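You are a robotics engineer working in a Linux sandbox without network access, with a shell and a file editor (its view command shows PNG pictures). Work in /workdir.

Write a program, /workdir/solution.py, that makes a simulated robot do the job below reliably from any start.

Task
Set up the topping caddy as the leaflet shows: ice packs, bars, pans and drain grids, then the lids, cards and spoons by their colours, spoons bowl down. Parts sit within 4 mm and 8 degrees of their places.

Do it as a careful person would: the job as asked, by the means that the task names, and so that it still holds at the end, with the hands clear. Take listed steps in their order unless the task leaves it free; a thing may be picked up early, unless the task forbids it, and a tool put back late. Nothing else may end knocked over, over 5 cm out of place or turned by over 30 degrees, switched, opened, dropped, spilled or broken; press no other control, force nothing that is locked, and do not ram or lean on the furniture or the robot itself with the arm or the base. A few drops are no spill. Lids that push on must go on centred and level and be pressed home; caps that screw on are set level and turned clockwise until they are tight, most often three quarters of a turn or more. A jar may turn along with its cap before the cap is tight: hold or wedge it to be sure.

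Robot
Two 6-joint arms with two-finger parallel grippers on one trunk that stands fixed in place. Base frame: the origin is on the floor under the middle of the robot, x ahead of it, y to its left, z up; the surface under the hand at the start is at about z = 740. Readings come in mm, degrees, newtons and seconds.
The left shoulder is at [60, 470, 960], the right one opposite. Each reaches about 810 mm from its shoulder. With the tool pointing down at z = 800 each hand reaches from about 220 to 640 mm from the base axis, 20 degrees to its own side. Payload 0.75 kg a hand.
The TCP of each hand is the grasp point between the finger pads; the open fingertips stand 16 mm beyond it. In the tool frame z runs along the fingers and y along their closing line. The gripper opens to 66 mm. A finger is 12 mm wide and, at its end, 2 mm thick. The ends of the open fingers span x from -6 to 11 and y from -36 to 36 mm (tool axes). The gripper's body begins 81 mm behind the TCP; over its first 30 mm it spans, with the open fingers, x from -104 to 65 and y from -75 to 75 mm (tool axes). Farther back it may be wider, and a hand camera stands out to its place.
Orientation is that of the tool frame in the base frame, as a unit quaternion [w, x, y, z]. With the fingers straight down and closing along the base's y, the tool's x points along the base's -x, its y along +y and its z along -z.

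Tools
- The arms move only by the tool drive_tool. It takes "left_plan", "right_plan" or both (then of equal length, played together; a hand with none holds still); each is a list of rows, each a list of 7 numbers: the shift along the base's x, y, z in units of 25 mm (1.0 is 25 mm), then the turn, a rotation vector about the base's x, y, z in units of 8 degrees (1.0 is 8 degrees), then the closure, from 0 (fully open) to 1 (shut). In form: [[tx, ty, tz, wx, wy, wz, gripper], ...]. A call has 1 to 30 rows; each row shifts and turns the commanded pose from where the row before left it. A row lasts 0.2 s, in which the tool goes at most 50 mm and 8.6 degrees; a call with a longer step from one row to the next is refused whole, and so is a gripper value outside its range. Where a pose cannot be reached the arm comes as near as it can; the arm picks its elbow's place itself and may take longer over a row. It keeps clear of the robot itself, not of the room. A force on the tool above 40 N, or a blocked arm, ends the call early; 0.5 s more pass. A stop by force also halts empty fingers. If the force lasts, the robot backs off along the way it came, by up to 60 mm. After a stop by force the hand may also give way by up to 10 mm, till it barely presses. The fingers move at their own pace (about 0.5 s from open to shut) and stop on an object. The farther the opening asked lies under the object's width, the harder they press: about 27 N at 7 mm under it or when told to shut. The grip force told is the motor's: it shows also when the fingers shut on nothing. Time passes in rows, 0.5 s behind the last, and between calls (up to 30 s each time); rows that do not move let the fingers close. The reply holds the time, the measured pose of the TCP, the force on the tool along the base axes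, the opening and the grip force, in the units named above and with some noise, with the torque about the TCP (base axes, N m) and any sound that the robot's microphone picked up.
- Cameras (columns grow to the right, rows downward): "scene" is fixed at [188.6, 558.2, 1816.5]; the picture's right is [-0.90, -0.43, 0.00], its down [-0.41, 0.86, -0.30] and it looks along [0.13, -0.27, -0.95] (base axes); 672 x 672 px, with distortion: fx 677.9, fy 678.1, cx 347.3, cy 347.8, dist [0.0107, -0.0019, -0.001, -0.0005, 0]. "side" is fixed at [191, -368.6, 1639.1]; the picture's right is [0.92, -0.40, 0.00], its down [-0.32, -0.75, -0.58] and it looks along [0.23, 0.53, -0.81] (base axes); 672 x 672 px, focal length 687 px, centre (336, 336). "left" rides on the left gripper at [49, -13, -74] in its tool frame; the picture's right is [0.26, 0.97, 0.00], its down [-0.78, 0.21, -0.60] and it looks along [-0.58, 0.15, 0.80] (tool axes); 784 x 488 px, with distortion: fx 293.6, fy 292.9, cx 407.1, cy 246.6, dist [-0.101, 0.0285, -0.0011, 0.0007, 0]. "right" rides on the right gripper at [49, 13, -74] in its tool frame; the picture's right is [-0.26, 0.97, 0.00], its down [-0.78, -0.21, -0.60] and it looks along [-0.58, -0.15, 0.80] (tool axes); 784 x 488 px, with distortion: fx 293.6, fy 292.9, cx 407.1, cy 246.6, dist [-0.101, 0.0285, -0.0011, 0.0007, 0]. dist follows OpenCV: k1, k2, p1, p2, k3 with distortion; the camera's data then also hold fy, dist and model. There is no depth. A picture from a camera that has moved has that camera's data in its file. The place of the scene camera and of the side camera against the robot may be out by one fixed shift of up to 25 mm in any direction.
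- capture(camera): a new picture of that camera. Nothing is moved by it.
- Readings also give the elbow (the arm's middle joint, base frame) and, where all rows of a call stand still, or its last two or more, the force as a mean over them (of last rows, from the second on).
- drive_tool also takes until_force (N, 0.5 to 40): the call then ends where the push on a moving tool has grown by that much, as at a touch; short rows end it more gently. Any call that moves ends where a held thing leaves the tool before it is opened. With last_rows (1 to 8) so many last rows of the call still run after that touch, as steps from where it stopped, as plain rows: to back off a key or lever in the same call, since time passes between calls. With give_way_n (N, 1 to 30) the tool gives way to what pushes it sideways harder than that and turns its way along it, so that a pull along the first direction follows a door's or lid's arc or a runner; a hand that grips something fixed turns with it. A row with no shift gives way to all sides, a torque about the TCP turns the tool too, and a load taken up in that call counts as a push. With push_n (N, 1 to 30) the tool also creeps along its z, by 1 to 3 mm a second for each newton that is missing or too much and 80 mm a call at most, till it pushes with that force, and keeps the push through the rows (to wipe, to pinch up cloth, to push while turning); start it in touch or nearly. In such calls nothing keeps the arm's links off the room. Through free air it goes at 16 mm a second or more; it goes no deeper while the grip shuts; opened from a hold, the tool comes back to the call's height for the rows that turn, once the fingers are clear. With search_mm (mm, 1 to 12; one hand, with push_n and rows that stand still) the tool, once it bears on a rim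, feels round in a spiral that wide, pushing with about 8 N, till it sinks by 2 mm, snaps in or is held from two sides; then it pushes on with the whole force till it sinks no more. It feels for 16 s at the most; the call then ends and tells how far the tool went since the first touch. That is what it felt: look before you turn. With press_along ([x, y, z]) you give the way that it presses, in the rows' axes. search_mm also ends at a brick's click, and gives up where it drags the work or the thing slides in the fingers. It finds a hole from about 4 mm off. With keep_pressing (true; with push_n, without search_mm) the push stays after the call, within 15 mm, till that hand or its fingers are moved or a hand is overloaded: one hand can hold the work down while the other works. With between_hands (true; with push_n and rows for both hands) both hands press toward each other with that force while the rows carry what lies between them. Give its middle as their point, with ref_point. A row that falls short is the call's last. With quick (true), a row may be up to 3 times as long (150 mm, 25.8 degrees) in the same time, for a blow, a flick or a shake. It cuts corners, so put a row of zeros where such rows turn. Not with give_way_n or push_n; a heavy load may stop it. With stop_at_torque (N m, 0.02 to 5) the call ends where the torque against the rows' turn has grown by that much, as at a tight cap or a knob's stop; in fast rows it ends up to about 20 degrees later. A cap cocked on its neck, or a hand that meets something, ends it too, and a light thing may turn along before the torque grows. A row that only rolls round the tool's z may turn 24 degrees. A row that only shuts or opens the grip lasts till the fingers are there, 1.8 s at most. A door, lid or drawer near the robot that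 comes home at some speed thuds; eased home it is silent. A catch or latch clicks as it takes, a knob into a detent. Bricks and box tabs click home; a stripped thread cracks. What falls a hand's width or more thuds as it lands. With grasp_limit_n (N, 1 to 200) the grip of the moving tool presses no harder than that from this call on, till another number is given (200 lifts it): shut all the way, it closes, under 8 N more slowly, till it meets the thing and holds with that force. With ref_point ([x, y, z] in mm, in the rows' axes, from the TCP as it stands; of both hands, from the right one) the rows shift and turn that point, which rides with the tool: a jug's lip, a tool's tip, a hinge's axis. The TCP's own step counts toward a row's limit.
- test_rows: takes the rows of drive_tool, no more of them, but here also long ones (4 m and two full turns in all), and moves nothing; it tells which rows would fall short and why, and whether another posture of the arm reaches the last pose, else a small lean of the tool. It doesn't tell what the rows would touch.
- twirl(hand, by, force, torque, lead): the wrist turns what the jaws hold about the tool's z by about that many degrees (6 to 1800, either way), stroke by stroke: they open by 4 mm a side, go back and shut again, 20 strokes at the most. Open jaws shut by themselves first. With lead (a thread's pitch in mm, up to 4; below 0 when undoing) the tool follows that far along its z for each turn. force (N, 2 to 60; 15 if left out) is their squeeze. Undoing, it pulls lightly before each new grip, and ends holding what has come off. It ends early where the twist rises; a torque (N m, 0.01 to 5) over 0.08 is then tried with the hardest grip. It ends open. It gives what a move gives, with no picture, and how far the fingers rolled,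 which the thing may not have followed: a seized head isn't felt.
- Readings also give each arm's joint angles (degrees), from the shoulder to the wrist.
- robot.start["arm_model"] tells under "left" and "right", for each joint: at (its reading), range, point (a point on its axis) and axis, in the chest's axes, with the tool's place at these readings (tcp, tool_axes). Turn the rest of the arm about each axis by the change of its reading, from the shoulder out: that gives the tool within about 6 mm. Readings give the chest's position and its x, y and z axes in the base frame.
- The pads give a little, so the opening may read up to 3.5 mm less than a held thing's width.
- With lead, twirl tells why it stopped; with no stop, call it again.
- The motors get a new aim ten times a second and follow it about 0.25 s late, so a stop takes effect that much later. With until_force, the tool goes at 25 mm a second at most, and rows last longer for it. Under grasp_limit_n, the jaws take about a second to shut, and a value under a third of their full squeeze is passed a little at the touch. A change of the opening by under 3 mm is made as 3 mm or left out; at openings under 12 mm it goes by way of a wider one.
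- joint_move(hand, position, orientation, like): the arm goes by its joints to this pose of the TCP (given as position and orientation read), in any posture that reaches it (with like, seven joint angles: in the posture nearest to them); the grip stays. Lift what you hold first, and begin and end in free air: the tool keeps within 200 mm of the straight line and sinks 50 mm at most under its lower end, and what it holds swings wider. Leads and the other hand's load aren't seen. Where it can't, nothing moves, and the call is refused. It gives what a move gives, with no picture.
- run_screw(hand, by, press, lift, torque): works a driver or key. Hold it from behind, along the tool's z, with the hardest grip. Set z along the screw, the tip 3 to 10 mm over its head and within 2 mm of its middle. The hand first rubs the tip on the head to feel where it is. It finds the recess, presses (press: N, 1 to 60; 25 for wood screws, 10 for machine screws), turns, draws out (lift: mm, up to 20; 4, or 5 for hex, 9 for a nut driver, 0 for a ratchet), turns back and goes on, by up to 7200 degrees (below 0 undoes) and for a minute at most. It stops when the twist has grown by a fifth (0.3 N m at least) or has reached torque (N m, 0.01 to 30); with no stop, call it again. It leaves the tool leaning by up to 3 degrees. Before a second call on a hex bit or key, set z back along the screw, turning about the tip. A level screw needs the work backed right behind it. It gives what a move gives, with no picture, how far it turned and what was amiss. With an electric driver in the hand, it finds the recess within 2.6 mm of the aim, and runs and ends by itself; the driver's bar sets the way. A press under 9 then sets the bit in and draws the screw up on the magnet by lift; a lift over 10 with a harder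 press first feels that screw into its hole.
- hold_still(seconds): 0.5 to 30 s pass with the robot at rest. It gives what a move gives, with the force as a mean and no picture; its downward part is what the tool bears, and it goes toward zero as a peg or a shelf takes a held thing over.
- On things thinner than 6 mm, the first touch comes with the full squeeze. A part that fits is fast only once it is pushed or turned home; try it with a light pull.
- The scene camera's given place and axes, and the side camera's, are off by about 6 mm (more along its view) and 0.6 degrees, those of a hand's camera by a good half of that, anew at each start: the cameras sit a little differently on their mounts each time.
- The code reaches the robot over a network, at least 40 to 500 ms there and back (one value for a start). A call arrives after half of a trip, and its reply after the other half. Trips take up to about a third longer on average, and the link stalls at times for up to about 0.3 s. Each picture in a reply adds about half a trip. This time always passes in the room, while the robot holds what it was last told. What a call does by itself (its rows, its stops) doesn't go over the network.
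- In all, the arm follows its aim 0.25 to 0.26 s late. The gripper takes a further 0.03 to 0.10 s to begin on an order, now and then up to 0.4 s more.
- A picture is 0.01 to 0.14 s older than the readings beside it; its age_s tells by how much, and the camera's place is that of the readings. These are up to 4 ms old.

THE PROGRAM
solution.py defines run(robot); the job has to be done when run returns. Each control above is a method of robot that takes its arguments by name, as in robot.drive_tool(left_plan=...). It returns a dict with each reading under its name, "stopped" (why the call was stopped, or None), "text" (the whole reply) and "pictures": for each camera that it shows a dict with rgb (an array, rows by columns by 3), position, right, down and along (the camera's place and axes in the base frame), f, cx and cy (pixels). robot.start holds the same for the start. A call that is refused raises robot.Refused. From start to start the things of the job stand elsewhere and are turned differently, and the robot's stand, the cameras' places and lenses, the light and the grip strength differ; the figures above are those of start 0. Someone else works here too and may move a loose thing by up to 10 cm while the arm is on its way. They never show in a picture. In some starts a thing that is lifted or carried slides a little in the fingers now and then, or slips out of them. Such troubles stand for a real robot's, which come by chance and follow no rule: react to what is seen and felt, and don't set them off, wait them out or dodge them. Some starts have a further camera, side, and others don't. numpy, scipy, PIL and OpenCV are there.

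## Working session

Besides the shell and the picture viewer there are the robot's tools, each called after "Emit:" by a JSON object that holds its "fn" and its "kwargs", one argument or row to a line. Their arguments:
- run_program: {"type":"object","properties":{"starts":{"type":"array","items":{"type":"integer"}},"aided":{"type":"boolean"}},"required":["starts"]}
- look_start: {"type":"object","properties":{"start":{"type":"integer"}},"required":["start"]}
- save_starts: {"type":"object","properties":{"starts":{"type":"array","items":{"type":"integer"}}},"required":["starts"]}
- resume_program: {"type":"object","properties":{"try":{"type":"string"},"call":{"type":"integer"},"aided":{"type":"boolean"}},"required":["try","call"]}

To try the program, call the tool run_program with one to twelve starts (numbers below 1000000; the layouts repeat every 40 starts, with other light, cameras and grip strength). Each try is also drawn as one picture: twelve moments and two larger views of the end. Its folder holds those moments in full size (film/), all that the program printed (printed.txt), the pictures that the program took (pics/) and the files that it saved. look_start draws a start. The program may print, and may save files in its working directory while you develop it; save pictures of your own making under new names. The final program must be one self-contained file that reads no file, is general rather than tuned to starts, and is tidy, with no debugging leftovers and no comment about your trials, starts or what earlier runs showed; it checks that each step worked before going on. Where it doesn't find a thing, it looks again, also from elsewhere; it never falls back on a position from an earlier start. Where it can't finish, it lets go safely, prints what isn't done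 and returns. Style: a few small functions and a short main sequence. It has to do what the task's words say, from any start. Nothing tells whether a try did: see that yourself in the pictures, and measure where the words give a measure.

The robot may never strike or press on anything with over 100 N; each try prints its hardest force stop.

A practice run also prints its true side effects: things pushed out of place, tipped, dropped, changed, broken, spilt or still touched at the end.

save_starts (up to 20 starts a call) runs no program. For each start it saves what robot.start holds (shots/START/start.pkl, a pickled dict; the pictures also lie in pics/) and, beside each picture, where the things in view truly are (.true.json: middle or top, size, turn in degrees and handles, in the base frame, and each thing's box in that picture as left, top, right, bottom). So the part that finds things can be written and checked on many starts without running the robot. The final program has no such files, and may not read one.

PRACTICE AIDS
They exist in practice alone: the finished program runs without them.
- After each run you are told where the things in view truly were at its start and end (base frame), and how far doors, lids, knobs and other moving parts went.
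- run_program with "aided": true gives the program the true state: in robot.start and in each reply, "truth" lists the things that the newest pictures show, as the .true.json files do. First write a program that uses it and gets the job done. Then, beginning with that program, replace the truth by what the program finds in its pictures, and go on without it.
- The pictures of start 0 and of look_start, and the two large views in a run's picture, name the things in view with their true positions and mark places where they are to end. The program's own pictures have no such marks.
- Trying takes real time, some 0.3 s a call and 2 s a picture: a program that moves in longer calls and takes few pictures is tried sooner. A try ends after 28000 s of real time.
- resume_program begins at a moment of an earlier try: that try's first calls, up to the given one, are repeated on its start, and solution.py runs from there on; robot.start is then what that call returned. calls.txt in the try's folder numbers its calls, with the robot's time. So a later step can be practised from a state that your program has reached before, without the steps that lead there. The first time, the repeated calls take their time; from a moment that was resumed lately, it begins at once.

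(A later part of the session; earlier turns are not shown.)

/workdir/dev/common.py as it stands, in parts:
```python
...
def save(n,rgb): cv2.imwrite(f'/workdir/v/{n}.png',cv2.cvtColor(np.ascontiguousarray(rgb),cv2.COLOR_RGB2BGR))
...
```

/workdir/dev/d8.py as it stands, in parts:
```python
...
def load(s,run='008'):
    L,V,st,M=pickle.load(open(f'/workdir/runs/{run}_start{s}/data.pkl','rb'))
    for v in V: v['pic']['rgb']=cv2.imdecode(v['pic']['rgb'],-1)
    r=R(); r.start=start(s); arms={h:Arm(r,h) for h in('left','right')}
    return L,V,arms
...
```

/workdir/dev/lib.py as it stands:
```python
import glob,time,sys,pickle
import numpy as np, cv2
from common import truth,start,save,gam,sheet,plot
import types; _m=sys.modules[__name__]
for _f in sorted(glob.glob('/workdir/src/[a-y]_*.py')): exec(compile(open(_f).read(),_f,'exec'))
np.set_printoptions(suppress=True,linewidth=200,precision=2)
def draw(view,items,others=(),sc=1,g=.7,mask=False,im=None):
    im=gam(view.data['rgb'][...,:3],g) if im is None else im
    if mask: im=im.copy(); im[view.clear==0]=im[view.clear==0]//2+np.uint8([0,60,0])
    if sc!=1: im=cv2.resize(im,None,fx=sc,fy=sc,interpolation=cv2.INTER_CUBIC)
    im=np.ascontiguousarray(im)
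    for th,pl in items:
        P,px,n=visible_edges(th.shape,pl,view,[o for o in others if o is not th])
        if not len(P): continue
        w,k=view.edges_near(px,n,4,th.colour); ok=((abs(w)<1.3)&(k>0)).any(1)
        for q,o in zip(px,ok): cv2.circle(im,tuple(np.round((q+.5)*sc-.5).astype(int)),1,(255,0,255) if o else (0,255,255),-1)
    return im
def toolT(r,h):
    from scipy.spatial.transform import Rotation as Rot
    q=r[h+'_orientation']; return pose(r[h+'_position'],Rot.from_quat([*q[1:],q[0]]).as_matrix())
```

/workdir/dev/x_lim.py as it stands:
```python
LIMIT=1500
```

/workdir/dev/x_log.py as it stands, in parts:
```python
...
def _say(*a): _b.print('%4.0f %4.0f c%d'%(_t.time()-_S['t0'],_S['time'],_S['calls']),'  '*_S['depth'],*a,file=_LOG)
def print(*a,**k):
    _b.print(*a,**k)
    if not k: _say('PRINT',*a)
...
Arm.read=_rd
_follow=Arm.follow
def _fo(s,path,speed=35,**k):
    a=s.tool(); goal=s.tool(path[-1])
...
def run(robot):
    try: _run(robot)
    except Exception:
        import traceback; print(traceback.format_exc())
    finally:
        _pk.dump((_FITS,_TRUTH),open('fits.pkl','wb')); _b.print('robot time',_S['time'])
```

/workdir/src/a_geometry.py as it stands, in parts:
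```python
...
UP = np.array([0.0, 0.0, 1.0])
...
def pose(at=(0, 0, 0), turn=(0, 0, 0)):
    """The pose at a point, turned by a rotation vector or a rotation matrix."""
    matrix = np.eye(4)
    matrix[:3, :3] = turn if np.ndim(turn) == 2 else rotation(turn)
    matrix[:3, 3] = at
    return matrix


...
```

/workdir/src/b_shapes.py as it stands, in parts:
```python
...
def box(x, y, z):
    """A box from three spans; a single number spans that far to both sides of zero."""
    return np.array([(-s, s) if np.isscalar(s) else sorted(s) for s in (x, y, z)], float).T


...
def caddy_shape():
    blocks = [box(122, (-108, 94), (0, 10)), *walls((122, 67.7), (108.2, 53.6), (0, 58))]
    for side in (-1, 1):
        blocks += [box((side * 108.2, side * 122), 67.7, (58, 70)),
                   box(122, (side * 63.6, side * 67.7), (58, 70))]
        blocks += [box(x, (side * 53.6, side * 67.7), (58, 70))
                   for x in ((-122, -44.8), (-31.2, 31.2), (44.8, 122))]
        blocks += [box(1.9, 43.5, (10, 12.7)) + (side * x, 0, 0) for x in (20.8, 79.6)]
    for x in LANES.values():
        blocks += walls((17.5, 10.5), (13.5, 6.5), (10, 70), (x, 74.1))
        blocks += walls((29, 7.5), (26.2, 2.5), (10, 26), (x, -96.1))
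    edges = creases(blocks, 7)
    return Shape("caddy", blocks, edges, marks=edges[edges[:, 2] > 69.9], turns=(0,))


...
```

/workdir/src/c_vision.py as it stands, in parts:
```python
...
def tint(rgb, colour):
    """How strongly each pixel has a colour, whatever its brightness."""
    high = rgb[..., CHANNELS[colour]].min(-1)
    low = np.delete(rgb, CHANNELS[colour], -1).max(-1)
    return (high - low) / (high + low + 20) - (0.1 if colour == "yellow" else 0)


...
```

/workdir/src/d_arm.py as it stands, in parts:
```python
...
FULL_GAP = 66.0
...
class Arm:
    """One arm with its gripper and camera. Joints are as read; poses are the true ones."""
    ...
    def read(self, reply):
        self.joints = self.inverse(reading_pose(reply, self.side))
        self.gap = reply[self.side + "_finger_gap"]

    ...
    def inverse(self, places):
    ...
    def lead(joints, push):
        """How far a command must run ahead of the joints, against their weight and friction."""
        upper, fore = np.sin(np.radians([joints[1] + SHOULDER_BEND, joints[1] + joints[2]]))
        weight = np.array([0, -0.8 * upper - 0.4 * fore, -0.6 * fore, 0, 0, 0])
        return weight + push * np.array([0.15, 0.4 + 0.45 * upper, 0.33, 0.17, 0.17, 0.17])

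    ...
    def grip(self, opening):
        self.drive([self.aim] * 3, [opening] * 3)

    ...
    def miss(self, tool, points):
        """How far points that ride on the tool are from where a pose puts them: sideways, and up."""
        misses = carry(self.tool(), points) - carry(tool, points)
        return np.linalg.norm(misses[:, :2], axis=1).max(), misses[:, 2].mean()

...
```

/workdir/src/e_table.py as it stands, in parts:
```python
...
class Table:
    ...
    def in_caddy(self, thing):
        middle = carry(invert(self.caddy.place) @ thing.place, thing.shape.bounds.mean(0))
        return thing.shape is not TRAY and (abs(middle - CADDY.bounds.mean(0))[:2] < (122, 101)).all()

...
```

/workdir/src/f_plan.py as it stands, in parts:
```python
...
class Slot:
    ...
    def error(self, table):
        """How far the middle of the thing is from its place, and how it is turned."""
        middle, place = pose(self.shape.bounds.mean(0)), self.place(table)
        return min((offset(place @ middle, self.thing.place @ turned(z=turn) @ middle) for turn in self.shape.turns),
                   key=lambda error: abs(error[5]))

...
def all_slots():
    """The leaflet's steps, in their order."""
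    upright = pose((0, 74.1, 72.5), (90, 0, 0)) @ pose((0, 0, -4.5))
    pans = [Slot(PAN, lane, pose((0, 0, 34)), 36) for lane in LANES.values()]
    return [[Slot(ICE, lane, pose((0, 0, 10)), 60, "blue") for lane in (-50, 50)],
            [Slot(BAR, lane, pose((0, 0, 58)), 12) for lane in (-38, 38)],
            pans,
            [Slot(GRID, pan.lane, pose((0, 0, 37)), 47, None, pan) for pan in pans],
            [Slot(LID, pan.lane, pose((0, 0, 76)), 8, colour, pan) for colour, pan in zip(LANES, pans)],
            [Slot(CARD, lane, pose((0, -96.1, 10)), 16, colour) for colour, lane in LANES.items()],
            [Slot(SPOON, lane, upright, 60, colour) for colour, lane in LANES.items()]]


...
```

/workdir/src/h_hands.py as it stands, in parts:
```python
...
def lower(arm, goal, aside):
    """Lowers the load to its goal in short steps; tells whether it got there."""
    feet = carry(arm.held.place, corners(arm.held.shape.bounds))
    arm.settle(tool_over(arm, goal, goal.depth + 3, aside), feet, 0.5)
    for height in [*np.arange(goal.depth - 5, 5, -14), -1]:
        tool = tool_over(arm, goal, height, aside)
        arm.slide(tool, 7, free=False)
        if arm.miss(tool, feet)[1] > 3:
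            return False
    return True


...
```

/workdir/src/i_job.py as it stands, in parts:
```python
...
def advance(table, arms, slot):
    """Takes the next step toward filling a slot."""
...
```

View /workdir/v/a.png

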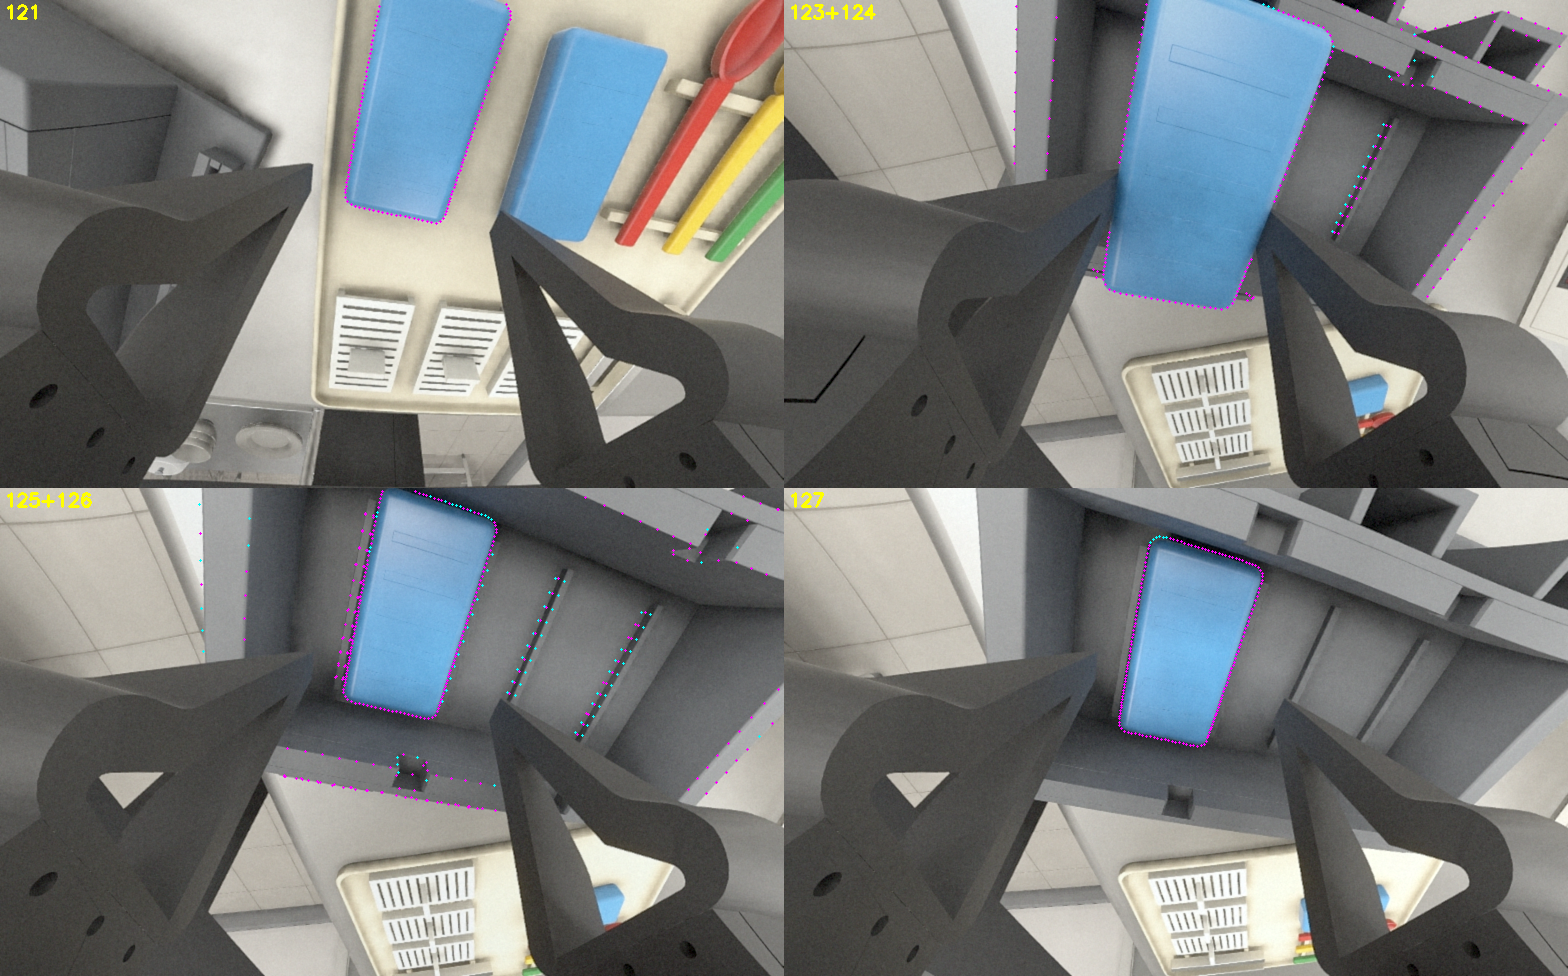

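```bash
cd /workdir; python - <<'E'
def sub(f,a,b):
    s=open(f).read(); assert a in s,(f,a); open(f,'w').write(s.replace(a,b))
sub('src/b_shapes.py','box(122, (-108, 94), (0, 10))','box(122, (-108, 94), (0, 12))')
sub('src/b_shapes.py','box(1.9, 43.5, (10, 12.7))','box(1.9, 43.5, (12, 15))')
sub('src/f_plan.py','pose((0, 0, 10)), 60, "blue"','pose((0, 0, 12)), 58, "blue"')
sub('src/f_plan.py','pose((0, -96.1, 10)), 16','pose((0, -96.1, 12)), 14')
sub('src/f_plan.py','pose((0, 74.1, 72.5), (90','pose((0, 74.1, 74.5), (90')
sub('src/f_plan.py','upright, 60,','upright, 58,')
sub('src/c_vision.py','(high + low + 20)','(high + low + 60)')
sub('src/d_arm.py','push * np.array([0.15, 0.4 + 0.45 * upper, 0.33, 0.17, 0.17, 0.17])','0.75 * push * np.array([0.15, 0.4 + 0.45 * upper, 0.33, 0.17, 0.17, 0.17])')
sub('src/h_hands.py','if arm.miss(tool, feet)[1] > 3:','if arm.miss(tool, feet)[1] > (3 if height > 0 else 4.5):')
sub('dev/x_log.py',"_follow=Arm.follow\n","""_drive=Arm.drive; _MOVES=[]
def _dr(s,aims,openings):
    q0=s.joints.copy()
    try: _drive(s,aims,openings)
    finally: _MOVES.append(dict(side=s.side,q0=q0,c=s.inverse(np.array(aims[:len(openings)])),q=s.joints.copy(),call=_S['calls'],held=s.held and s.held.shape.name,raw=_S['reply'][s.side+'_joint angles']))
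Arm.drive=_dr
_follow=Arm.follow
""")
sub('dev/x_log.py',"_pk.dump((_FITS,_TRUTH),open('fits.pkl','wb'));","_pk.dump((_FITS,_TRUTH),open('fits.pkl','wb')); _pk.dump(_MOVES,open('moves.pkl','wb'));")
s=open('dev/x_log.py').read()+'''
if globals().get('LOOSE',1):
    def fill(table, arms, slot):
        _say('FILL',str(slot.thing),slot.lane); n=0
        for _ in range(6):
            was=any(a.held for a in arms)
            try: advance(table, arms, slot)
            except Trouble as trouble: print(trouble)
            if slot.thing.place is not None and table.in_caddy(slot.thing) and np.linalg.norm(slot.error(table)[:3])<8:
                _say('DONE',str(slot.thing),slot.error(table)); return
        print('GIVE UP',str(slot.thing))
        for a in arms:
            if a.held: a.grip(FULL_GAP); a.held=None
'''
open('dev/x_log.py','w').write(s)
E
python dev/build.py x_log.py x_guard.py x_lim.py
```

```text
1623 lines
```

Emit:
{"fn": "run_program", "kwargs": {
  "starts": [0,11,23],
  "aided": true
}}

```text
start 0: the program ran to its end; ended at 1643 s after 957 calls; force stops 0; side effects: none; picture: runs/010_start0/film.png
truly, at the start (base frame, mm): topping caddy middle [416.0, 248.0, 775.0], turned -22.0 degrees; ice pack middle [512.0, 42.0, 754.0], turned -93.0 degrees; pan bar middle [362.0, -138.0, 756.0], turned -90.0 degrees; ice pack middle [512.0, -36.0, 754.0], turned -87.0 degrees; pan bar middle [362.0, -174.0, 756.0], turned -90.0 degrees; topping pan middle [352.0, 660.0, 769.0], turned -90.0 degrees; drain grid middle [357.0, 44.0, 758.0], turned -90.0 degrees; yellow pan lid middle [493.0, 566.0, 758.0], turned -90.0 degrees; cheese card middle [584.0, 479.0, 764.0], turned -90.0 degrees; yellow topping spoon middle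 [530.0, -134.0, 753.0], turned 90.0 degrees; topping pan middle [352.0, 566.0, 769.0], turned -90.0 degrees; drain grid middle [357.0, -22.0, 758.0], turned -90.0 degrees; green pan lid middle [494.0, 472.0, 758.0], turned -90.0 degrees; chives card middle [583.0, 655.0, 764.0], turned -90.0 degrees; green topping spoon middle [530.0, -172.0, 753.0], turned 90.0 degrees; topping pan middle [353.0, 472.0, 769.0], turned -90.0 degrees
truly, at the end (base frame, mm): topping caddy middle [416.0, 248.0, 775.0], turned -22.0 degrees; ice pack middle [533.0, -4.0, 769.0], turned -151.0 degrees; pan bar middle [385.0, 269.0, 804.0], turned -22.0 degrees; ice pack middle [373.0, 274.0, 762.0], turned -23.0 degrees; pan bar middle [455.0, 240.0, 804.0], turned 157.0 degrees; topping pan middle [488.0, 226.0, 799.0], turned 158.0 degrees; drain grid middle [350.0, 282.0, 792.0], turned -22.0 degrees; yellow pan lid middle [352.0, 282.0, 831.0], turned 158.0 degrees; cheese card middle [313.0, 194.0, 772.0], turned 158.0 degrees; yellow topping spoon middle [379.0, 353.0, 814.0], turned -22.0 degrees; topping pan middle [421.0, 252.0, 799.0], turned 157.0 degrees; drain grid middle [420.0, 253.0, 792.0], turned -22.0 degrees; green pan lid middle [422.0, 252.0, 831.0], turned 157.0 degrees; chives card middle [382.0, 166.0, 772.0], turned 158.0 degrees; green topping spoon middle [448.0, 327.0, 814.0], turned -21.0 degrees; topping pan middle [351.0, 281.0, 799.0], turned -22.0 degrees
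the fingers met something at the blue ice pack
the fingers met something at the blue ice pack
the blue ice pack is not to be found
the blue ice pack is not to be found
the blue ice pack is not to be found
the blue ice pack is not to be found
the blue ice pack is not to be found
the blue ice pack is not to be found
GIVE UP blue ice pack
the fingers met something at the bar
the drain grid is not where it was
the fingers met something at the drain grid
the fingers met something at the red card
the red spoon is not to be found
the red spoon is not to be found
the red spoon is not to be found
GIVE UP red spoon
robot time 1642.8
calls 957 real 692 s, in robot 616 s, cpu 76 s alarm True

start 11: the program ran to its end; ended at 3004 s after 1826 calls; force stops 3, the hardest at 41 N; side effects: none; picture: runs/010_start11/film.png
truly, at the start (base frame, mm): topping caddy middle [465.0, 162.0, 775.0], turned -101.0 degrees; ice pack middle [527.0, -64.0, 754.0], turned -94.0 degrees; pan bar middle [373.0, -240.0, 756.0], turned -91.0 degrees; ice pack middle [525.0, -142.0, 754.0], turned -88.0 degrees; pan bar middle [372.0, -276.0, 756.0], turned -91.0 degrees; topping pan middle [358.0, 559.0, 769.0], turned -90.0 degrees; drain grid middle [372.0, -58.0, 758.0], turned -91.0 degrees; yellow pan lid middle [499.0, 465.0, 758.0], turned -90.0 degrees; cheese card middle [589.0, 377.0, 764.0], turned -90.0 degrees; yellow topping spoon middle [541.0, -240.0, 753.0], turned 89.0 degrees; topping pan middle [358.0, 465.0, 769.0], turned -90.0 degrees; drain grid middle [371.0, -124.0, 758.0], turned -91.0 degrees; green pan lid middle [499.0, 371.0, 758.0], turned -90.0 degrees; chives card middle [589.0, 553.0, 764.0], turned -90.0 degrees; green topping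 spoon middle [540.0, -278.0, 753.0], turned 89.0 degrees; topping pan middle [358.0, 371.0, 769.0], turned -90.0 degrees
truly, at the end (base frame, mm): topping caddy middle [356.0, 237.0, 775.0], turned -130.0 degrees; ice pack middle [399.0, 268.0, 762.0], turned -130.0 degrees; pan bar middle [387.0, 261.0, 804.0], turned 50.0 degrees; ice pack middle [334.0, 192.0, 762.0], turned -130.0 degrees; pan bar middle [343.0, 199.0, 811.0], turned 50.0 degrees; topping pan middle [310.0, 174.0, 799.0], turned 50.0 degrees; drain grid middle [409.0, 286.0, 792.0], turned -130.0 degrees; yellow pan lid middle [410.0, 287.0, 831.0], turned -130.0 degrees; cheese card middle [338.0, 353.0, 772.0], turned 50.0 degrees; yellow topping spoon middle [639.0, 288.0, 744.0], turned 149.0 degrees; topping pan middle [361.0, 233.0, 805.0], turned 51.0 degrees; drain grid middle [361.0, 236.0, 798.0], turned -129.0 degrees; green pan lid middle [358.0, 235.0, 837.0], turned -129.0 degrees; chives card middle [289.0, 295.0, 772.0], turned 50.0 degrees; green topping spoon middle [638.0, 23.0, 743.0], turned 1.0 degrees; topping pan middle [410.0, 288.0, 799.0], turned -130.0 degrees
the fingers met something at the blue ice pack
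the fingers met something at the blue ice pack
the bar does not go in
the drain grid does not go in
the drain grid does not go in
the drain grid does not go in
the drain grid does not go in
the drain grid does not go in
the drain grid does not go in
GIVE UP drain grid
the drain grid does not go in
the drain grid does not go in
the drain grid does not go in
GIVE UP drain grid
the green lid does not go in
the green lid does not go in
the green card does not go in
the yellow spoon does not go in
the yellow spoon does not go in
the yellow spoon does not go in
the yellow spoon does not go in
GIVE UP yellow spoon
the green spoon does not go in
the green spoon is not in the left hand
the left arm was stopped: stopped in row 7 (left hand): the force on the tool passed its limit at 40 N (the readings are from after the stop); the commanded pose is now the measured one
the left arm was stopped: stopped in row 6 (left hand): the force on the tool passed its limit at 40 N (the readings are from after the stop); the commanded pose is now the measured one
GIVE UP green spoon
the left arm was stopped: stopped in row 13 (left hand): the force on the tool passed its limit at 41 N (the readings are from after the stop); the commanded pose is now the measured one
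the fingers met something at the red spoon
the fingers met something at the red spoon
the fingers met something at the red spoon
the fingers met something at the red spoon
GIVE UP red spoon
robot time 3003.5
calls 1826 real 1302 s, in robot 1203 s, cpu 100 s alarm True

start 23: the program ran to its end; ended at 2129 s after 1114 calls; force stops 1, the hardest at 43 N; side effects: none; picture: runs/010_start23/film.png
truly, at the start (base frame, mm): topping caddy middle [468.0, 188.0, 775.0], turned -92.0 degrees; ice pack middle [564.0, 2.0, 754.0], turned -87.0 degrees; pan bar middle [367.0, -175.0, 756.0], turned -90.0 degrees; ice pack middle [517.0, -73.0, 754.0], turned -87.0 degrees; pan bar middle [367.0, -211.0, 756.0], turned -90.0 degrees; topping pan middle [346.0, 599.0, 769.0], turned -89.0 degrees; drain grid middle [362.0, 7.0, 758.0], turned -90.0 degrees; yellow pan lid middle [488.0, 507.0, 758.0], turned -89.0 degrees; cheese card middle [580.0, 420.0, 764.0], turned -89.0 degrees; yellow topping spoon middle [535.0, -171.0, 753.0], turned 90.0 degrees; topping pan middle [347.0, 505.0, 769.0], turned -89.0 degrees; drain grid middle [362.0, -59.0, 758.0], turned -90.0 degrees; green pan lid middle [490.0, 413.0, 758.0], turned -89.0 degrees; chives card middle [577.0, 596.0, 764.0], turned -89.0 degrees; green topping spoon middle [535.0, -209.0, 753.0], turned 90.0 degrees; topping pan middle [349.0, 411.0, 769.0], turned -89.0 degrees
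truly, at the end (base frame, mm): topping caddy middle [469.0, 188.0, 775.0], turned -92.0 degrees; ice pack middle [476.0, 237.0, 762.0], turned 88.0 degrees; pan bar middle [478.0, 226.0, 804.0], turned 88.0 degrees; ice pack middle [474.0, 140.0, 762.0], turned 88.0 degrees; pan bar middle [474.0, 149.0, 804.0], turned 88.0 degrees; topping pan middle [472.0, 113.0, 799.0], turned 88.0 degrees; drain grid middle [478.0, 263.0, 792.0], turned -92.0 degrees; yellow pan lid middle [481.0, 265.0, 831.0], turned -92.0 degrees; cheese card middle [382.0, 267.0, 772.0], turned 88.0 degrees; yellow topping spoon middle [558.0, 269.0, 813.0], turned -91.0 degrees; topping pan middle [478.0, 185.0, 799.0], turned 88.0 degrees; drain grid middle [477.0, 184.0, 792.0], turned -92.0 degrees; green pan lid middle [478.0, 186.0, 831.0], turned -92.0 degrees; chives card middle [380.0, 191.0, 772.0], turned 88.0 degrees; green topping spoon middle [555.0, 193.0, 812.0], turned -92.0 degrees; topping pan middle [480.0, 265.0, 799.0], turned -92.0 degrees
the fingers met something at the blue ice pack
the fingers met something at the drain grid
the fingers met something at the drain grid
the red lid does not go in
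the red lid does not go in
the red lid does not go in
the red lid does not go in
the red lid does not go in
GIVE UP red lid
the fingers met something at the green card
the fingers met something at the green spoon
the fingers met something at the green spoon
the fingers met something at the red spoon
the fingers met something at the red spoon
the fingers met something at the red spoon
the right arm was stopped: stopped in row 5 (right hand): the arm was blocked; the commanded pose is now the measured one
the left arm was stopped: stopped in row 4 (left hand): the force on the tool passed its limit at 43 N (the readings are from after the stop); the commanded pose is now the measured one
GIVE UP red spoon
robot time 2129.1
calls 1114 real 861 s, in robot 778 s, cpu 82 s alarm True
```

```bash
cd /workdir/runs/010_start0; grep -E "FILL|DONE|PRINT|TEXT|fit#.*sup 0\.[0-5]" log.txt | cut -c1-150 | head -90; n=$(grep -n "PRINT the fingers met" log.txt | head -1 | cut -d: -f1); sed -n "$((n-14)),$((n+42))p" log.txt | cut -c1-175
```

```text
  69  121 c52  FILL blue ice pack -50
  80  146 c62  PRINT the fingers met something at the blue ice pack
  98  179 c79      TEXT right hand out of reach, approached as far as the arm can: row 1 (row 1: the arm can't take that pose from this posture; short
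 100  184 c82    fit#125 blue ice pack pic [82] sup 0.00 n 138 [ 0.  0. -0.  0.  0.  0.]
 109  209 c93  PRINT the fingers met something at the blue ice pack
 125  253 c119  DONE blue ice pack [-1.   3.1  2.9 -1.  -0.2 -0.5]
 125  253 c119  FILL blue ice pack 50
 143  294 c145  PRINT the blue ice pack is not to be found
 160  331 c171  PRINT the blue ice pack is not to be found
 177  367 c197  PRINT the blue ice pack is not to be found
 193  405 c223  PRINT the blue ice pack is not to be found
 210  442 c249  PRINT the blue ice pack is not to be found
 226  479 c275  PRINT the blue ice pack is not to be found
 226  479 c275  PRINT GIVE UP blue ice pack
 226  479 c275  FILL bar -38
 268  583 c338  DONE bar [-0.2  0.6 -0.6 -0.2 -0.6 -0.4]
 268  583 c338  FILL bar 38
 295  654 c373  PRINT the fingers met something at the bar
 313  702 c404  DONE bar [ 0.   1.2  0.3 -0.4 -1.2 -0. ]
 313  702 c404  FILL pan -76.0
 327  738 c426  DONE pan [ 0.9 -0.2  1.3  0.2 -0.6 -0.2]
 327  738 c426  FILL pan 0.0
 342  776 c448  DONE pan [ 1.6 -1.5  1.3  0.  -0.3 -0.2]
 342  776 c448  FILL pan 76.0
 358  816 c471  DONE pan [-1.2 -0.3  1.4 -0.1 -0.3 -0.2]
 358  816 c471  FILL drain grid -76.0
 359  820 c473    fit#200 drain grid pic [473] sup 0.37 n 293 [ 2.9  4.   1.3 -2.5  0.7 -3.1]
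 359  820 c473    fit#201 drain grid pic [473] sup 0.29 n 290 [ 4.5 -4.8  3.7 -0.4 -3.6 -2.7]
 359  820 c473  PRINT the drain grid is not where it was
 379  869 c501  DONE drain grid [ 0.3 -0.1  0.6 -0.1 -0.2  0.1]
 379  869 c501  FILL drain grid 0.0
 394  909 c525  DONE drain grid [ 0.2 -0.5  0.9 -0.1 -0.1  0.4]
 394  909 c525  FILL drain grid 76.0
 398  926 c535  PRINT the fingers met something at the drain grid
 413  961 c556  DONE drain grid [-1.4  0.7  0.8 -0.1 -0.  -0.3]
 413  961 c556  FILL yellow lid -76.0
 426  993 c575  DONE yellow lid [ 3.5  0.5  0.6  0.3  0.3 -0. ]
 426  993 c575  FILL green lid 0.0
 439 1028 c595  DONE green lid [ 3.1 -0.2  0.5  0.6 -0.1 -0.3]
 439 1028 c595  FILL red lid 76.0
 453 1064 c616  DONE red lid [ 0.   0.6  0.9 -0.   0.3 -0. ]
 453 1064 c616  FILL yellow card -76.0
 469 1104 c638  DONE yellow card [0.5 0.  1.7 0.2 0.  0.1]
 469 1104 c638  FILL green card 0.0
 487 1147 c662  DONE green card [-0.3  0.1 -0.5 -0.8 -0.1  0.1]
 487 1147 c662  FILL red card 76.0
 492 1164 c671  PRINT the fingers met something at the red card
 515 1219 c709  DONE red card [ 1.1  0.1 -0.   0.3  0.2  0.8]
 515 1219 c709  FILL yellow spoon -76.0
 553 1321 c766  DONE yellow spoon [ 1.6  2.7 -0.  -1.1 -0.3  0. ]
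 553 1321 c766  FILL green spoon 0.0
 590 1411 c817    fit#285 green spoon pic [817] sup 0.12 n 51 [-0.1  0.1 -1.3  1.4  0.2  0.2]
 590 1411 c817  DONE green spoon [-1.9  1.7 -2.6 -4.  -0.   0.7]
 590 1411 c817  FILL red spoon 76.0
 627 1495 c861    fit#296 red spoon pic [861] sup 0.30 n 47 [-0.7  0.1 -1.2  0.3 -0.4  0.9]
 627 1495 c861    fit#297 red spoon pic [861] sup 0.25 n 32 [-0.6 -0.2  1.7  4.7  0.4  1.4]
 647 1543 c893  PRINT the red spoon is not to be found
 670 1593 c925  PRINT the red spoon is not to be found
 692 1643 c957  PRINT the red spoon is not to be found
 692 1643 c957  PRINT GIVE UP red spoon
 692 1643 c957  PRINT calls 957 real 692 s, in robot 616 s, cpu 76 s alarm True
  70  121 c52  plan 
  72  121 c52   -> ('put down', 'right', np.float64(2.9), array([412.5,  58.9, 752. ,   0. ,   0. , 120. ]), 'hold', array([ -0. ,   6.3,  23.3, 119.3, 119.3, -15.7]))
  72  121 c52  pick 
  75  134 c53    R to [488.4 -42.3 821.4] d 527 miss [-7.7  4.  -2.4] [ 0.5 -1.   0.7] q [49 52 53 -9 61 48] gap 66.0 F [-4 -6  1] 
  76  134 c54    fit#121 blue ice pack pic [54] sup 1.00 n 151 [-0.6  0.3 -1.2 -0.5  0.6 -0.2]
  76  134 c54    close_on 
  77  136 c55      R to [493.1 -41.8 797.8] d 25 miss [-5.6 -4.9 -9.5] [-0.3  0.3  0.3] q [48 56 52 -9 60 48] gap 61.0 F [-4 -6  2] 
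  77  138 c56      R to [496.  -41.5 786.2] d 10 miss [-5.2 -2.9 -5.7] [-0.8  0.7  0.5] q [48 58 49 -9 61 48] gap 60.7 F [-5 -5  5] 
  78  139 c57      R to [496.  -41.5 786.2] d 8 miss [-1.9 -0.8 -5.3] [-0.2  0.3 -0.1] q [48 59 48 -9 61 48] gap 61.0 F [-6 -6  2] 
  78  140 c58      R to [496.  -41.5 786.2] d 6 miss [ 1.5 -0.3  0.7] [-0.3  0.  -0.1] q [48 59 46 -9 62 48] gap 61.0 F [-2 -2 -1] 
  78  142 c59      R to [496.  -41.5 786.2] d 2 miss [ 1.1 -0.4 -1.7] [-0.2  0.  -0. ] q [48 59 47 -9 62 48] gap 61.0 F [ 2  2 -1] 
  79  143 c60      R to [496.  -41.5 786.2] d 2 miss [-1.  -1.1 -5.6] [ 0.1  0.1 -0.2] q [48 59 48 -9 61 48] gap 61.0 F [ 8  8 -1] 
  79  144 c61      R to [500.9 -41.1 766.8] d 15 miss [-0.3  0.1  5.5] [ 0.1 -0.1 -0. ] q [47 61 46 -9 61 48] gap 61.0 F [-5 -5  2] C
  80  146 c62      R to [491.2 -41.9 805.6] d 35 miss [ 1.8 -1.4 -1.8] [-0.1  0.  -0.1] q [48 56 49 -9 63 48] gap 61.0 F [ 7  6 -2] 
  80  146 c62  PRINT the fingers met something at the blue ice pack
  80  146 c62  plan 
  82  146 c62   -> ('put down', 'right', np.float64(2.9), array([402.5,  38.9, 752.8,   0. ,   0. , 165. ]), 'hold', array([ -0. ,   6.3,  23.3, 119.3, 119.3, -15.7]))
  82  146 c62  pick 
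  83  150 c63    R to [487.5 -42.2 820.1] d 17 miss [-0.3  1.4  0.9] [ 0.   0.2 -0.3] q [48 54 49 -9 65 48] gap 66.0 F [ 8  7 -2] 
  84  150 c64    fit#122 blue ice pack pic [64] sup 1.00 n 151 [ 3.4 -6.   0.4 -0.   0.2  0.1]
  84  150 c64    close_on 
  84  153 c65      R to [498.9 -37.9 798.2] d 26 miss [-0.8  1.2  7.7] [ 0.4 -0.4  0.1] q [48 58 45 -9 64 48] gap 61.0 F [-6 -7  1] 
  85  155 c66      R to [501.8 -37.7 786.5] d 20 miss [-0.3  0.2  1.5] [ 0.3 -0.2  0.2] q [48 60 44 -9 63 47] gap 61.0 F [-3 -3  1] 
  85  157 c67      R to [506.7 -37.3 767.1] d 22 miss [-1.8 -1.7 -1.9] [-0.4  0.2  0.2] q [47 64 42 -9 63 47] gap 61.0 F [-4 -6  2] C
  86  158 c68      R grip 0 gap 49.2 force 27.1 moved [-1.3  1.5  0.3 -0.1 -0.1 -0.2]
  87  160 c69    R to [506.7 -37.3 797.1] d 32 miss [ -2.2  -2.9 -13. ] [-1.   0.7  0.2] q [47 62 40 -9 66 46] gap 49.2 F [ 2  2 -4] 
  88  160 c70    fit#123 blue ice pack pic [70] sup 0.91 n 138 [-2.6 -0.1 -0.4 -0.1 -0.6  0.2]
  88  160 c70  plan 
  89  160 c70   -> ('put down', 'right', np.float64(1.8), array([442.5,  18.9, 744. ,   0. ,  -0. , 180. ]), 'hold', array([  0.1,   8.6,  22.2, 119.6, 119.8, -15.3]))
  89  160 c70  put_down 
  91  166 c71    R to [442.4  10.2 793.2] d 81 miss [3.1 2.2 9.7] [0.1 1.3 0.7] q [ 48  60  42  13  66 -47] gap 49.2 F [1 1 1] 
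  92  166 c72    fit#124 blue ice pack pic [72] sup 0.83 n 138 [ 0.6 -0.1  2.2 -0.5  3.3 -0.1]
  92  166 c72    lower 
  93  168 c73      R to [442.1   9.5 776.5] d 27 miss [ 1.6  4.7 12.4] [0.2 0.2 1. ] q [ 48  57  50  16  58 -50] gap 49.2 F [ 6  8 -1] 
  93  170 c74      R to [442.1   9.5 776.5] d 13 miss [ 2.2  4.5 11.9] [ 0.7 -0.3  0.6] q [ 48  57  51  16  56 -49] gap 49.2 F [5 6 0] 
  94  172 c75      R to [442.1   9.5 776.5] d 13 miss [ 2.9  5.3 10.8] [ 1.4 -1.  -0.1] q [ 48  56  53  16  54 -49] gap 49.2 F [-1  2 10] 
  95  173 c76      R to [442.1   9.5 776.5] d 12 miss [ 2.5  4.8 10.7] [ 1.1 -1.  -0.1] q [ 48  56  53  15  54 -49] gap 49.2 F [ 3  5 15] 
  96  175 c77      R to [442.1   9.5 776.5] d 12 miss [ 1.5  3.6 10.5] [ 0.8 -0.8  0.3] q [ 48  56  53  15  55 -49] gap 49.2 F [ 2  3 19] 
  97  177 c78      R to [442.1   9.5 767.5] d 20 miss [ 1.6  4.4 16.8] [ 1.3 -0.6  0.1] q [ 48  57  53  16  54 -50] gap 49.7 F [-2  0 28] C
  97  177 c78     -> False
  97  177 c78    let_go 
  98  179 c79      TEXT right hand out of reach, approached as far as the arm can: row 1 (row 1: the arm can't take that pose from this posture; short by 0.0 mm and 6.0 degree
  98  179 c79      R grip 62.2 gap 61.7 force 0.0 moved [-0.1 -0.7 -1.6  0.1 -0.1 -0.1]
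  99  181 c80      R to [443.4   7.3 803.3] d 18 miss [ -6.8 -10.6 -28.9] [ 2.3 -1.2  0.9] q [ 47  52  64  20  45 -55] gap 61.9 F [4 5 0] 
 100  184 c81      R to [442.7  -4.  836.4] d 62 miss [ -9.4 -13.7 -45.6] [-0.4  0.1  0.4] q [ 46  49  66  17  49 -53] gap 65.8 F [ 1  0 -3] 
 100  184 c82    fit#125 blue ice pack pic [82] sup 0.00 n 138 [ 0.  0. -0.  0.  0.  0.]
 100  184 c82    fit#126 blue ice pack pic [82] sup 0.97 n 154 [ 13.3   7.  -15.3   1.5  -1.    2.9]
 101  184 c82  plan 
 101  184 c82   -> ('seat', 'left', np.float64(1.6), array([370. , 269.8, 752. ,   0. ,   0. , -22.3]), 'hold', array([  -0. ,    2.5,   22.7, -124.7, -124.7,   -5.4]))
 101  184 c82  pick 
 102  189 c83    R to [ 335.7 -518.6  980. ] d 544 miss [  2.7 -13.3  -2.9] [-7.2 -0.1 -0.4] q [ -8 -12 119  -6  70   5] gap 65.8 F [ 2  0 -1] 
 103  195 c84    L to [431.4  19.4 822. ] d 532 miss [-4.6 -0.2 -3.1] [ 1.4  0.3 -0.1] q [ -51   55   49    2   73 -146] gap 66.0 F [-5  6  1] 
 104  195 c85    fit#127 blue ice pack pic [85] sup 1.00 n 160 [-0.9 -0.7  0.3 -0.6  0.3 -0.1]
 104  195 c85    close_on 
 105  197 c86      L to [432.1  17.6 799.4] d 20 miss [ 0.4 -3.1  9.5] [-0.4 -0.3  0.5] q [ -51   56   48    2   71 -146] gap 60.7 F [-5  6  9] 
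 106  199 c87      L to [432.1  16.6 787.4] d 22 miss [ 5.8 -7.5 20. ] [-2.2 -2.  -0.1] q [ -51   56   49    2   68 -145] gap 60.2 F [-2  0 24] 
 106  201 c88      L to [432.1  16.6 787.4] d 22 miss [ -3.7   8.3 -19.3] [1.8 1.8 0.4] q [ -51   59   49    1   70 -145] gap 61.0 F [-1  2  6] 
```

```bash
cd /workdir/runs/010_start0; ls film; python -c "
import cv2,numpy as np
im=[cv2.imread('../010_start%d/film.png'%s)[600:,120:520] for s in (0,11,23)]
cv2.imwrite('/workdir/v/a.png',np.hstack(im))"
```

```text
00_0s.png
01_57s.png
02_134s.png
03_189s.png
04_267s.png
05_372s.png
06_575s.png
07_790s.png
08_980s.png
09_1147s.png
10_1416s.png
11_1643s.png
```

```bash
cd /workdir/dev; cat > t2.py <<'E'
from lib import *
M=pickle.load(open('../runs/010_start0/moves.pkl','rb'))
np.set_printoptions(precision=2)
for m in M:
    if 52<m['call']<72 or 290<m['call']<312:
        print(m['call'],m['side'][0],len(m['c']),'dq',(m['q']-m['q0']),'c-q',m['c'][-1]-m['q'],'q',m['q'][1:3].round(),m['held'] or '')
E
python t2.py; cat > t3.py <<'E'
from lib import *
ims=[]
for s in(0,11,23):
  M=pickle.load(open(f'../runs/010_start{s}/moves.pkl','rb'))
  for side in('left','right'):
    row=[]
    for j in range(6):
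        im=np.full((190,260,3),255,'uint8'); im[-1]=im[:,-1]=0
        for y in range(-3,3): im[int(80-y*35)%190,::4]=150
        for m in M:
            if m['side']!=side: continue
            q=m['q']; dq=(q-m['q0'])[j]; e=(m['c'][-1]-q)[j]
            x=np.sin(np.radians(q[1]+11.3)) if j in(0,1) else np.sin(np.radians(q[1]+q[2])) if j==2 else np.sin(np.radians(q[4]))
            col=(200,200,200) if abs(dq)<.15 else ((255,0,0) if dq>2 else (255,170,0) if dq>0 else (0,0,255) if dq<-2 else (0,190,220))
            cv2.circle(im,(int(20+x*230),int(80-e*35*(1 if j in(1,2) else 2.5))),1,col,-1)
        cv2.putText(im,f'{s}{side[0]} j{j+1}',(2,12),0,.4,(0,0,0)); row.append(im)
    ims.append(np.hstack(row))
save('a',np.vstack(ims))
E
python t3.py
```

```text
53 r 24 dq [ 59.35  65.21 -65.78 -10.49 -10.31  49.43] c-q [ 0.37  1.57 -3.02 -0.68  1.51  0.65] q [52. 53.] 
55 r 8 dq [-0.92  3.53 -0.99 -0.43 -1.02 -0.07] c-q [ 0.1   2.46 -4.73 -0.6   2.67  0.19] q [56. 52.] 
56 r 5 dq [-0.09  2.29 -3.07  0.1   1.31 -0.63] c-q [-0.05  2.71 -4.12 -0.38  2.15  0.55] q [58. 49.] 
57 r 3 dq [-0.1   0.57 -1.17  0.02  0.05  0.53] c-q [-0.1   2.38 -4.45 -0.7   2.41  0.62] q [59. 48.] 
58 r 3 dq [-0.1   0.13 -1.41 -0.25  1.11 -0.19] c-q [-0.06  0.69 -3.39 -0.52  1.56  0.37] q [59. 46.] 
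59 r 3 dq [-0.01 -0.    0.46  0.06 -0.55 -0.07] c-q [ 0.22  0.23 -2.31 -0.14  1.    0.45] q [59. 47.] 
60 r 3 dq [-0.   -0.38  1.53  0.22 -1.3   0.33] c-q [ 0.27  0.15 -3.25 -0.24  2.01  0.45] q [59. 48.] 
61 r 6 dq [-0.25  2.14 -2.59 -0.08  0.26 -0.39] c-q [ 0.03  2.08 -4.08 -0.54  2.05  0.18] q [61. 46.] 
62 r 6 dq [ 0.45 -4.62  2.92 -0.03  1.99  0.18] c-q [ 0.47 -0.13 -3.01 -0.44  2.26  0.51] q [56. 49.] 
63 r 7 dq [ 0.52 -1.86  0.23  0.27  1.76  0.29] c-q [ 0.4  -0.44 -2.17 -0.35  1.32  0.33] q [54. 49.] 
65 r 8 dq [-0.44  3.77 -4.37 -0.26 -0.11 -0.8 ] c-q [ 0.03  1.92 -3.55 -0.55  1.9  -0.01] q [58. 45.] 
66 r 6 dq [-0.34  2.28 -1.07  0.1  -1.   -0.2 ] c-q [ 0.02  2.49 -4.43 -0.35  2.33  0.03] q [60. 44.] 
67 r 7 dq [-0.28  3.3  -2.2  -0.22 -0.4  -0.2 ] c-q [-0.03  2.79 -5.38 -0.44  2.6   0.09] q [64. 42.] 
68 r 3 dq [ 0.01  0.52 -1.02  0.05  0.32 -0.3 ] c-q [-0.04  2.27 -4.36 -0.49  2.28  0.39] q [64. 41.] 
69 r 7 dq [-0.06 -1.7  -0.41  0.23  3.06 -0.42] c-q [ 0.02  0.09 -4.56 -0.21  2.66  0.16] q [62. 40.] ice pack
71 r 19 dq [  0.79  -2.86   2.15  22.21   0.07 -93.04] c-q [ 0.72 -0.09  0.67 -1.21 -1.84  0.81] q [60. 42.] ice pack
291 r 6 dq [-1.69  0.05 -0.46 -2.34  0.61  1.67] c-q [ 0.87  5.02 -9.61 -3.45  9.01  5.08] q [50. 65.] bar
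292 r 5 dq [ 0.99 -0.02 -0.99 -1.84  1.    1.99] c-q [ 1.18  3.79 -9.82 -3.11  9.06  4.58] q [50. 64.] bar
293 r 6 dq [ 0.33  0.38 -0.25 -1.2  -0.66  1.45] c-q [ 0.94  5.46 -9.65 -3.39  8.51  4.57] q [51. 64.] bar
294 r 3 dq [ 0.03  0.07 -0.08 -0.6  -0.64  0.67] c-q [ 0.91  5.39 -9.57 -2.78  9.15  3.9 ] q [51. 64.] 
295 r 7 dq [-0.02 -1.46 -0.64  1.66  2.96 -0.77] c-q [ 0.79  3.4  -9.73 -2.51  9.16  3.59] q [49. 63.] 
296 r 9 dq [-0.44 -3.04 -2.4  -1.59  5.38  0.7 ] c-q [ 0.79  3.37 -9.15 -2.45  8.49  3.43] q [46. 61.] 
298 r 23 dq [-68.87 -57.42  51.64  -8.89   3.53  48.62] c-q [-1.67  2.83 -1.97  2.3   3.62 -0.15] q [-11. 112.] 
299 l 23 dq [-73.81  48.39 -38.63   1.61  -9.04   9.49] c-q [-0.3   0.66 -1.44  0.33  0.37 -0.16] q [36. 81.] 
301 l 8 dq [ 0.08  2.67 -0.23  0.56 -2.89 -0.65] c-q [-0.01  0.94 -1.42  0.48  0.59 -0.3 ] q [39. 81.] 
302 l 5 dq [ 0.15  1.3   0.91  0.   -1.78  0.35] c-q [-0.04  1.1  -1.43  0.67  1.02 -0.3 ] q [40. 82.] 
303 l 3 dq [-0.03  0.33 -0.39  0.55  0.63 -0.53] c-q [-0.04  0.92 -2.04  0.32  1.07 -0.29] q [40. 81.] 
304 l 3 dq [ 0.06 -0.02 -0.24 -0.53 -0.14  0.44] c-q [-0.1  -0.35 -1.92  0.24  0.75 -0.2 ] q [40. 81.] 
305 l 6 dq [ 0.04  1.64  0.86  0.04 -2.7  -0.19] c-q [-0.11  1.07 -1.7   0.7   0.86 -0.47] q [42. 82.] 
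306 l 3 dq [-0.11  0.03  0.09  0.51 -0.12 -0.41] c-q [-0.01  1.04 -1.79  0.19  0.99 -0.06] q [42. 82.] 
307 l 7 dq [ 0.06 -2.28 -0.97 -0.3   4.14  0.63] c-q [-0.06 -0.94 -1.98  0.13  0.88 -0.24] q [40. 81.] bar
309 l 13 dq [ 32.35 -21.65  26.04  -2.21  -3.09  71.65] c-q [-0.46 -0.98 -0.02  0.94 -0.69 -0.99] q [ 18. 107.] bar
311 l 6 dq [-0.44  1.78  1.48  0.68 -2.97 -0.62] c-q [-0.69  0.54  0.16  1.05 -1.04 -1.21] q [ 20. 109.] bar
```

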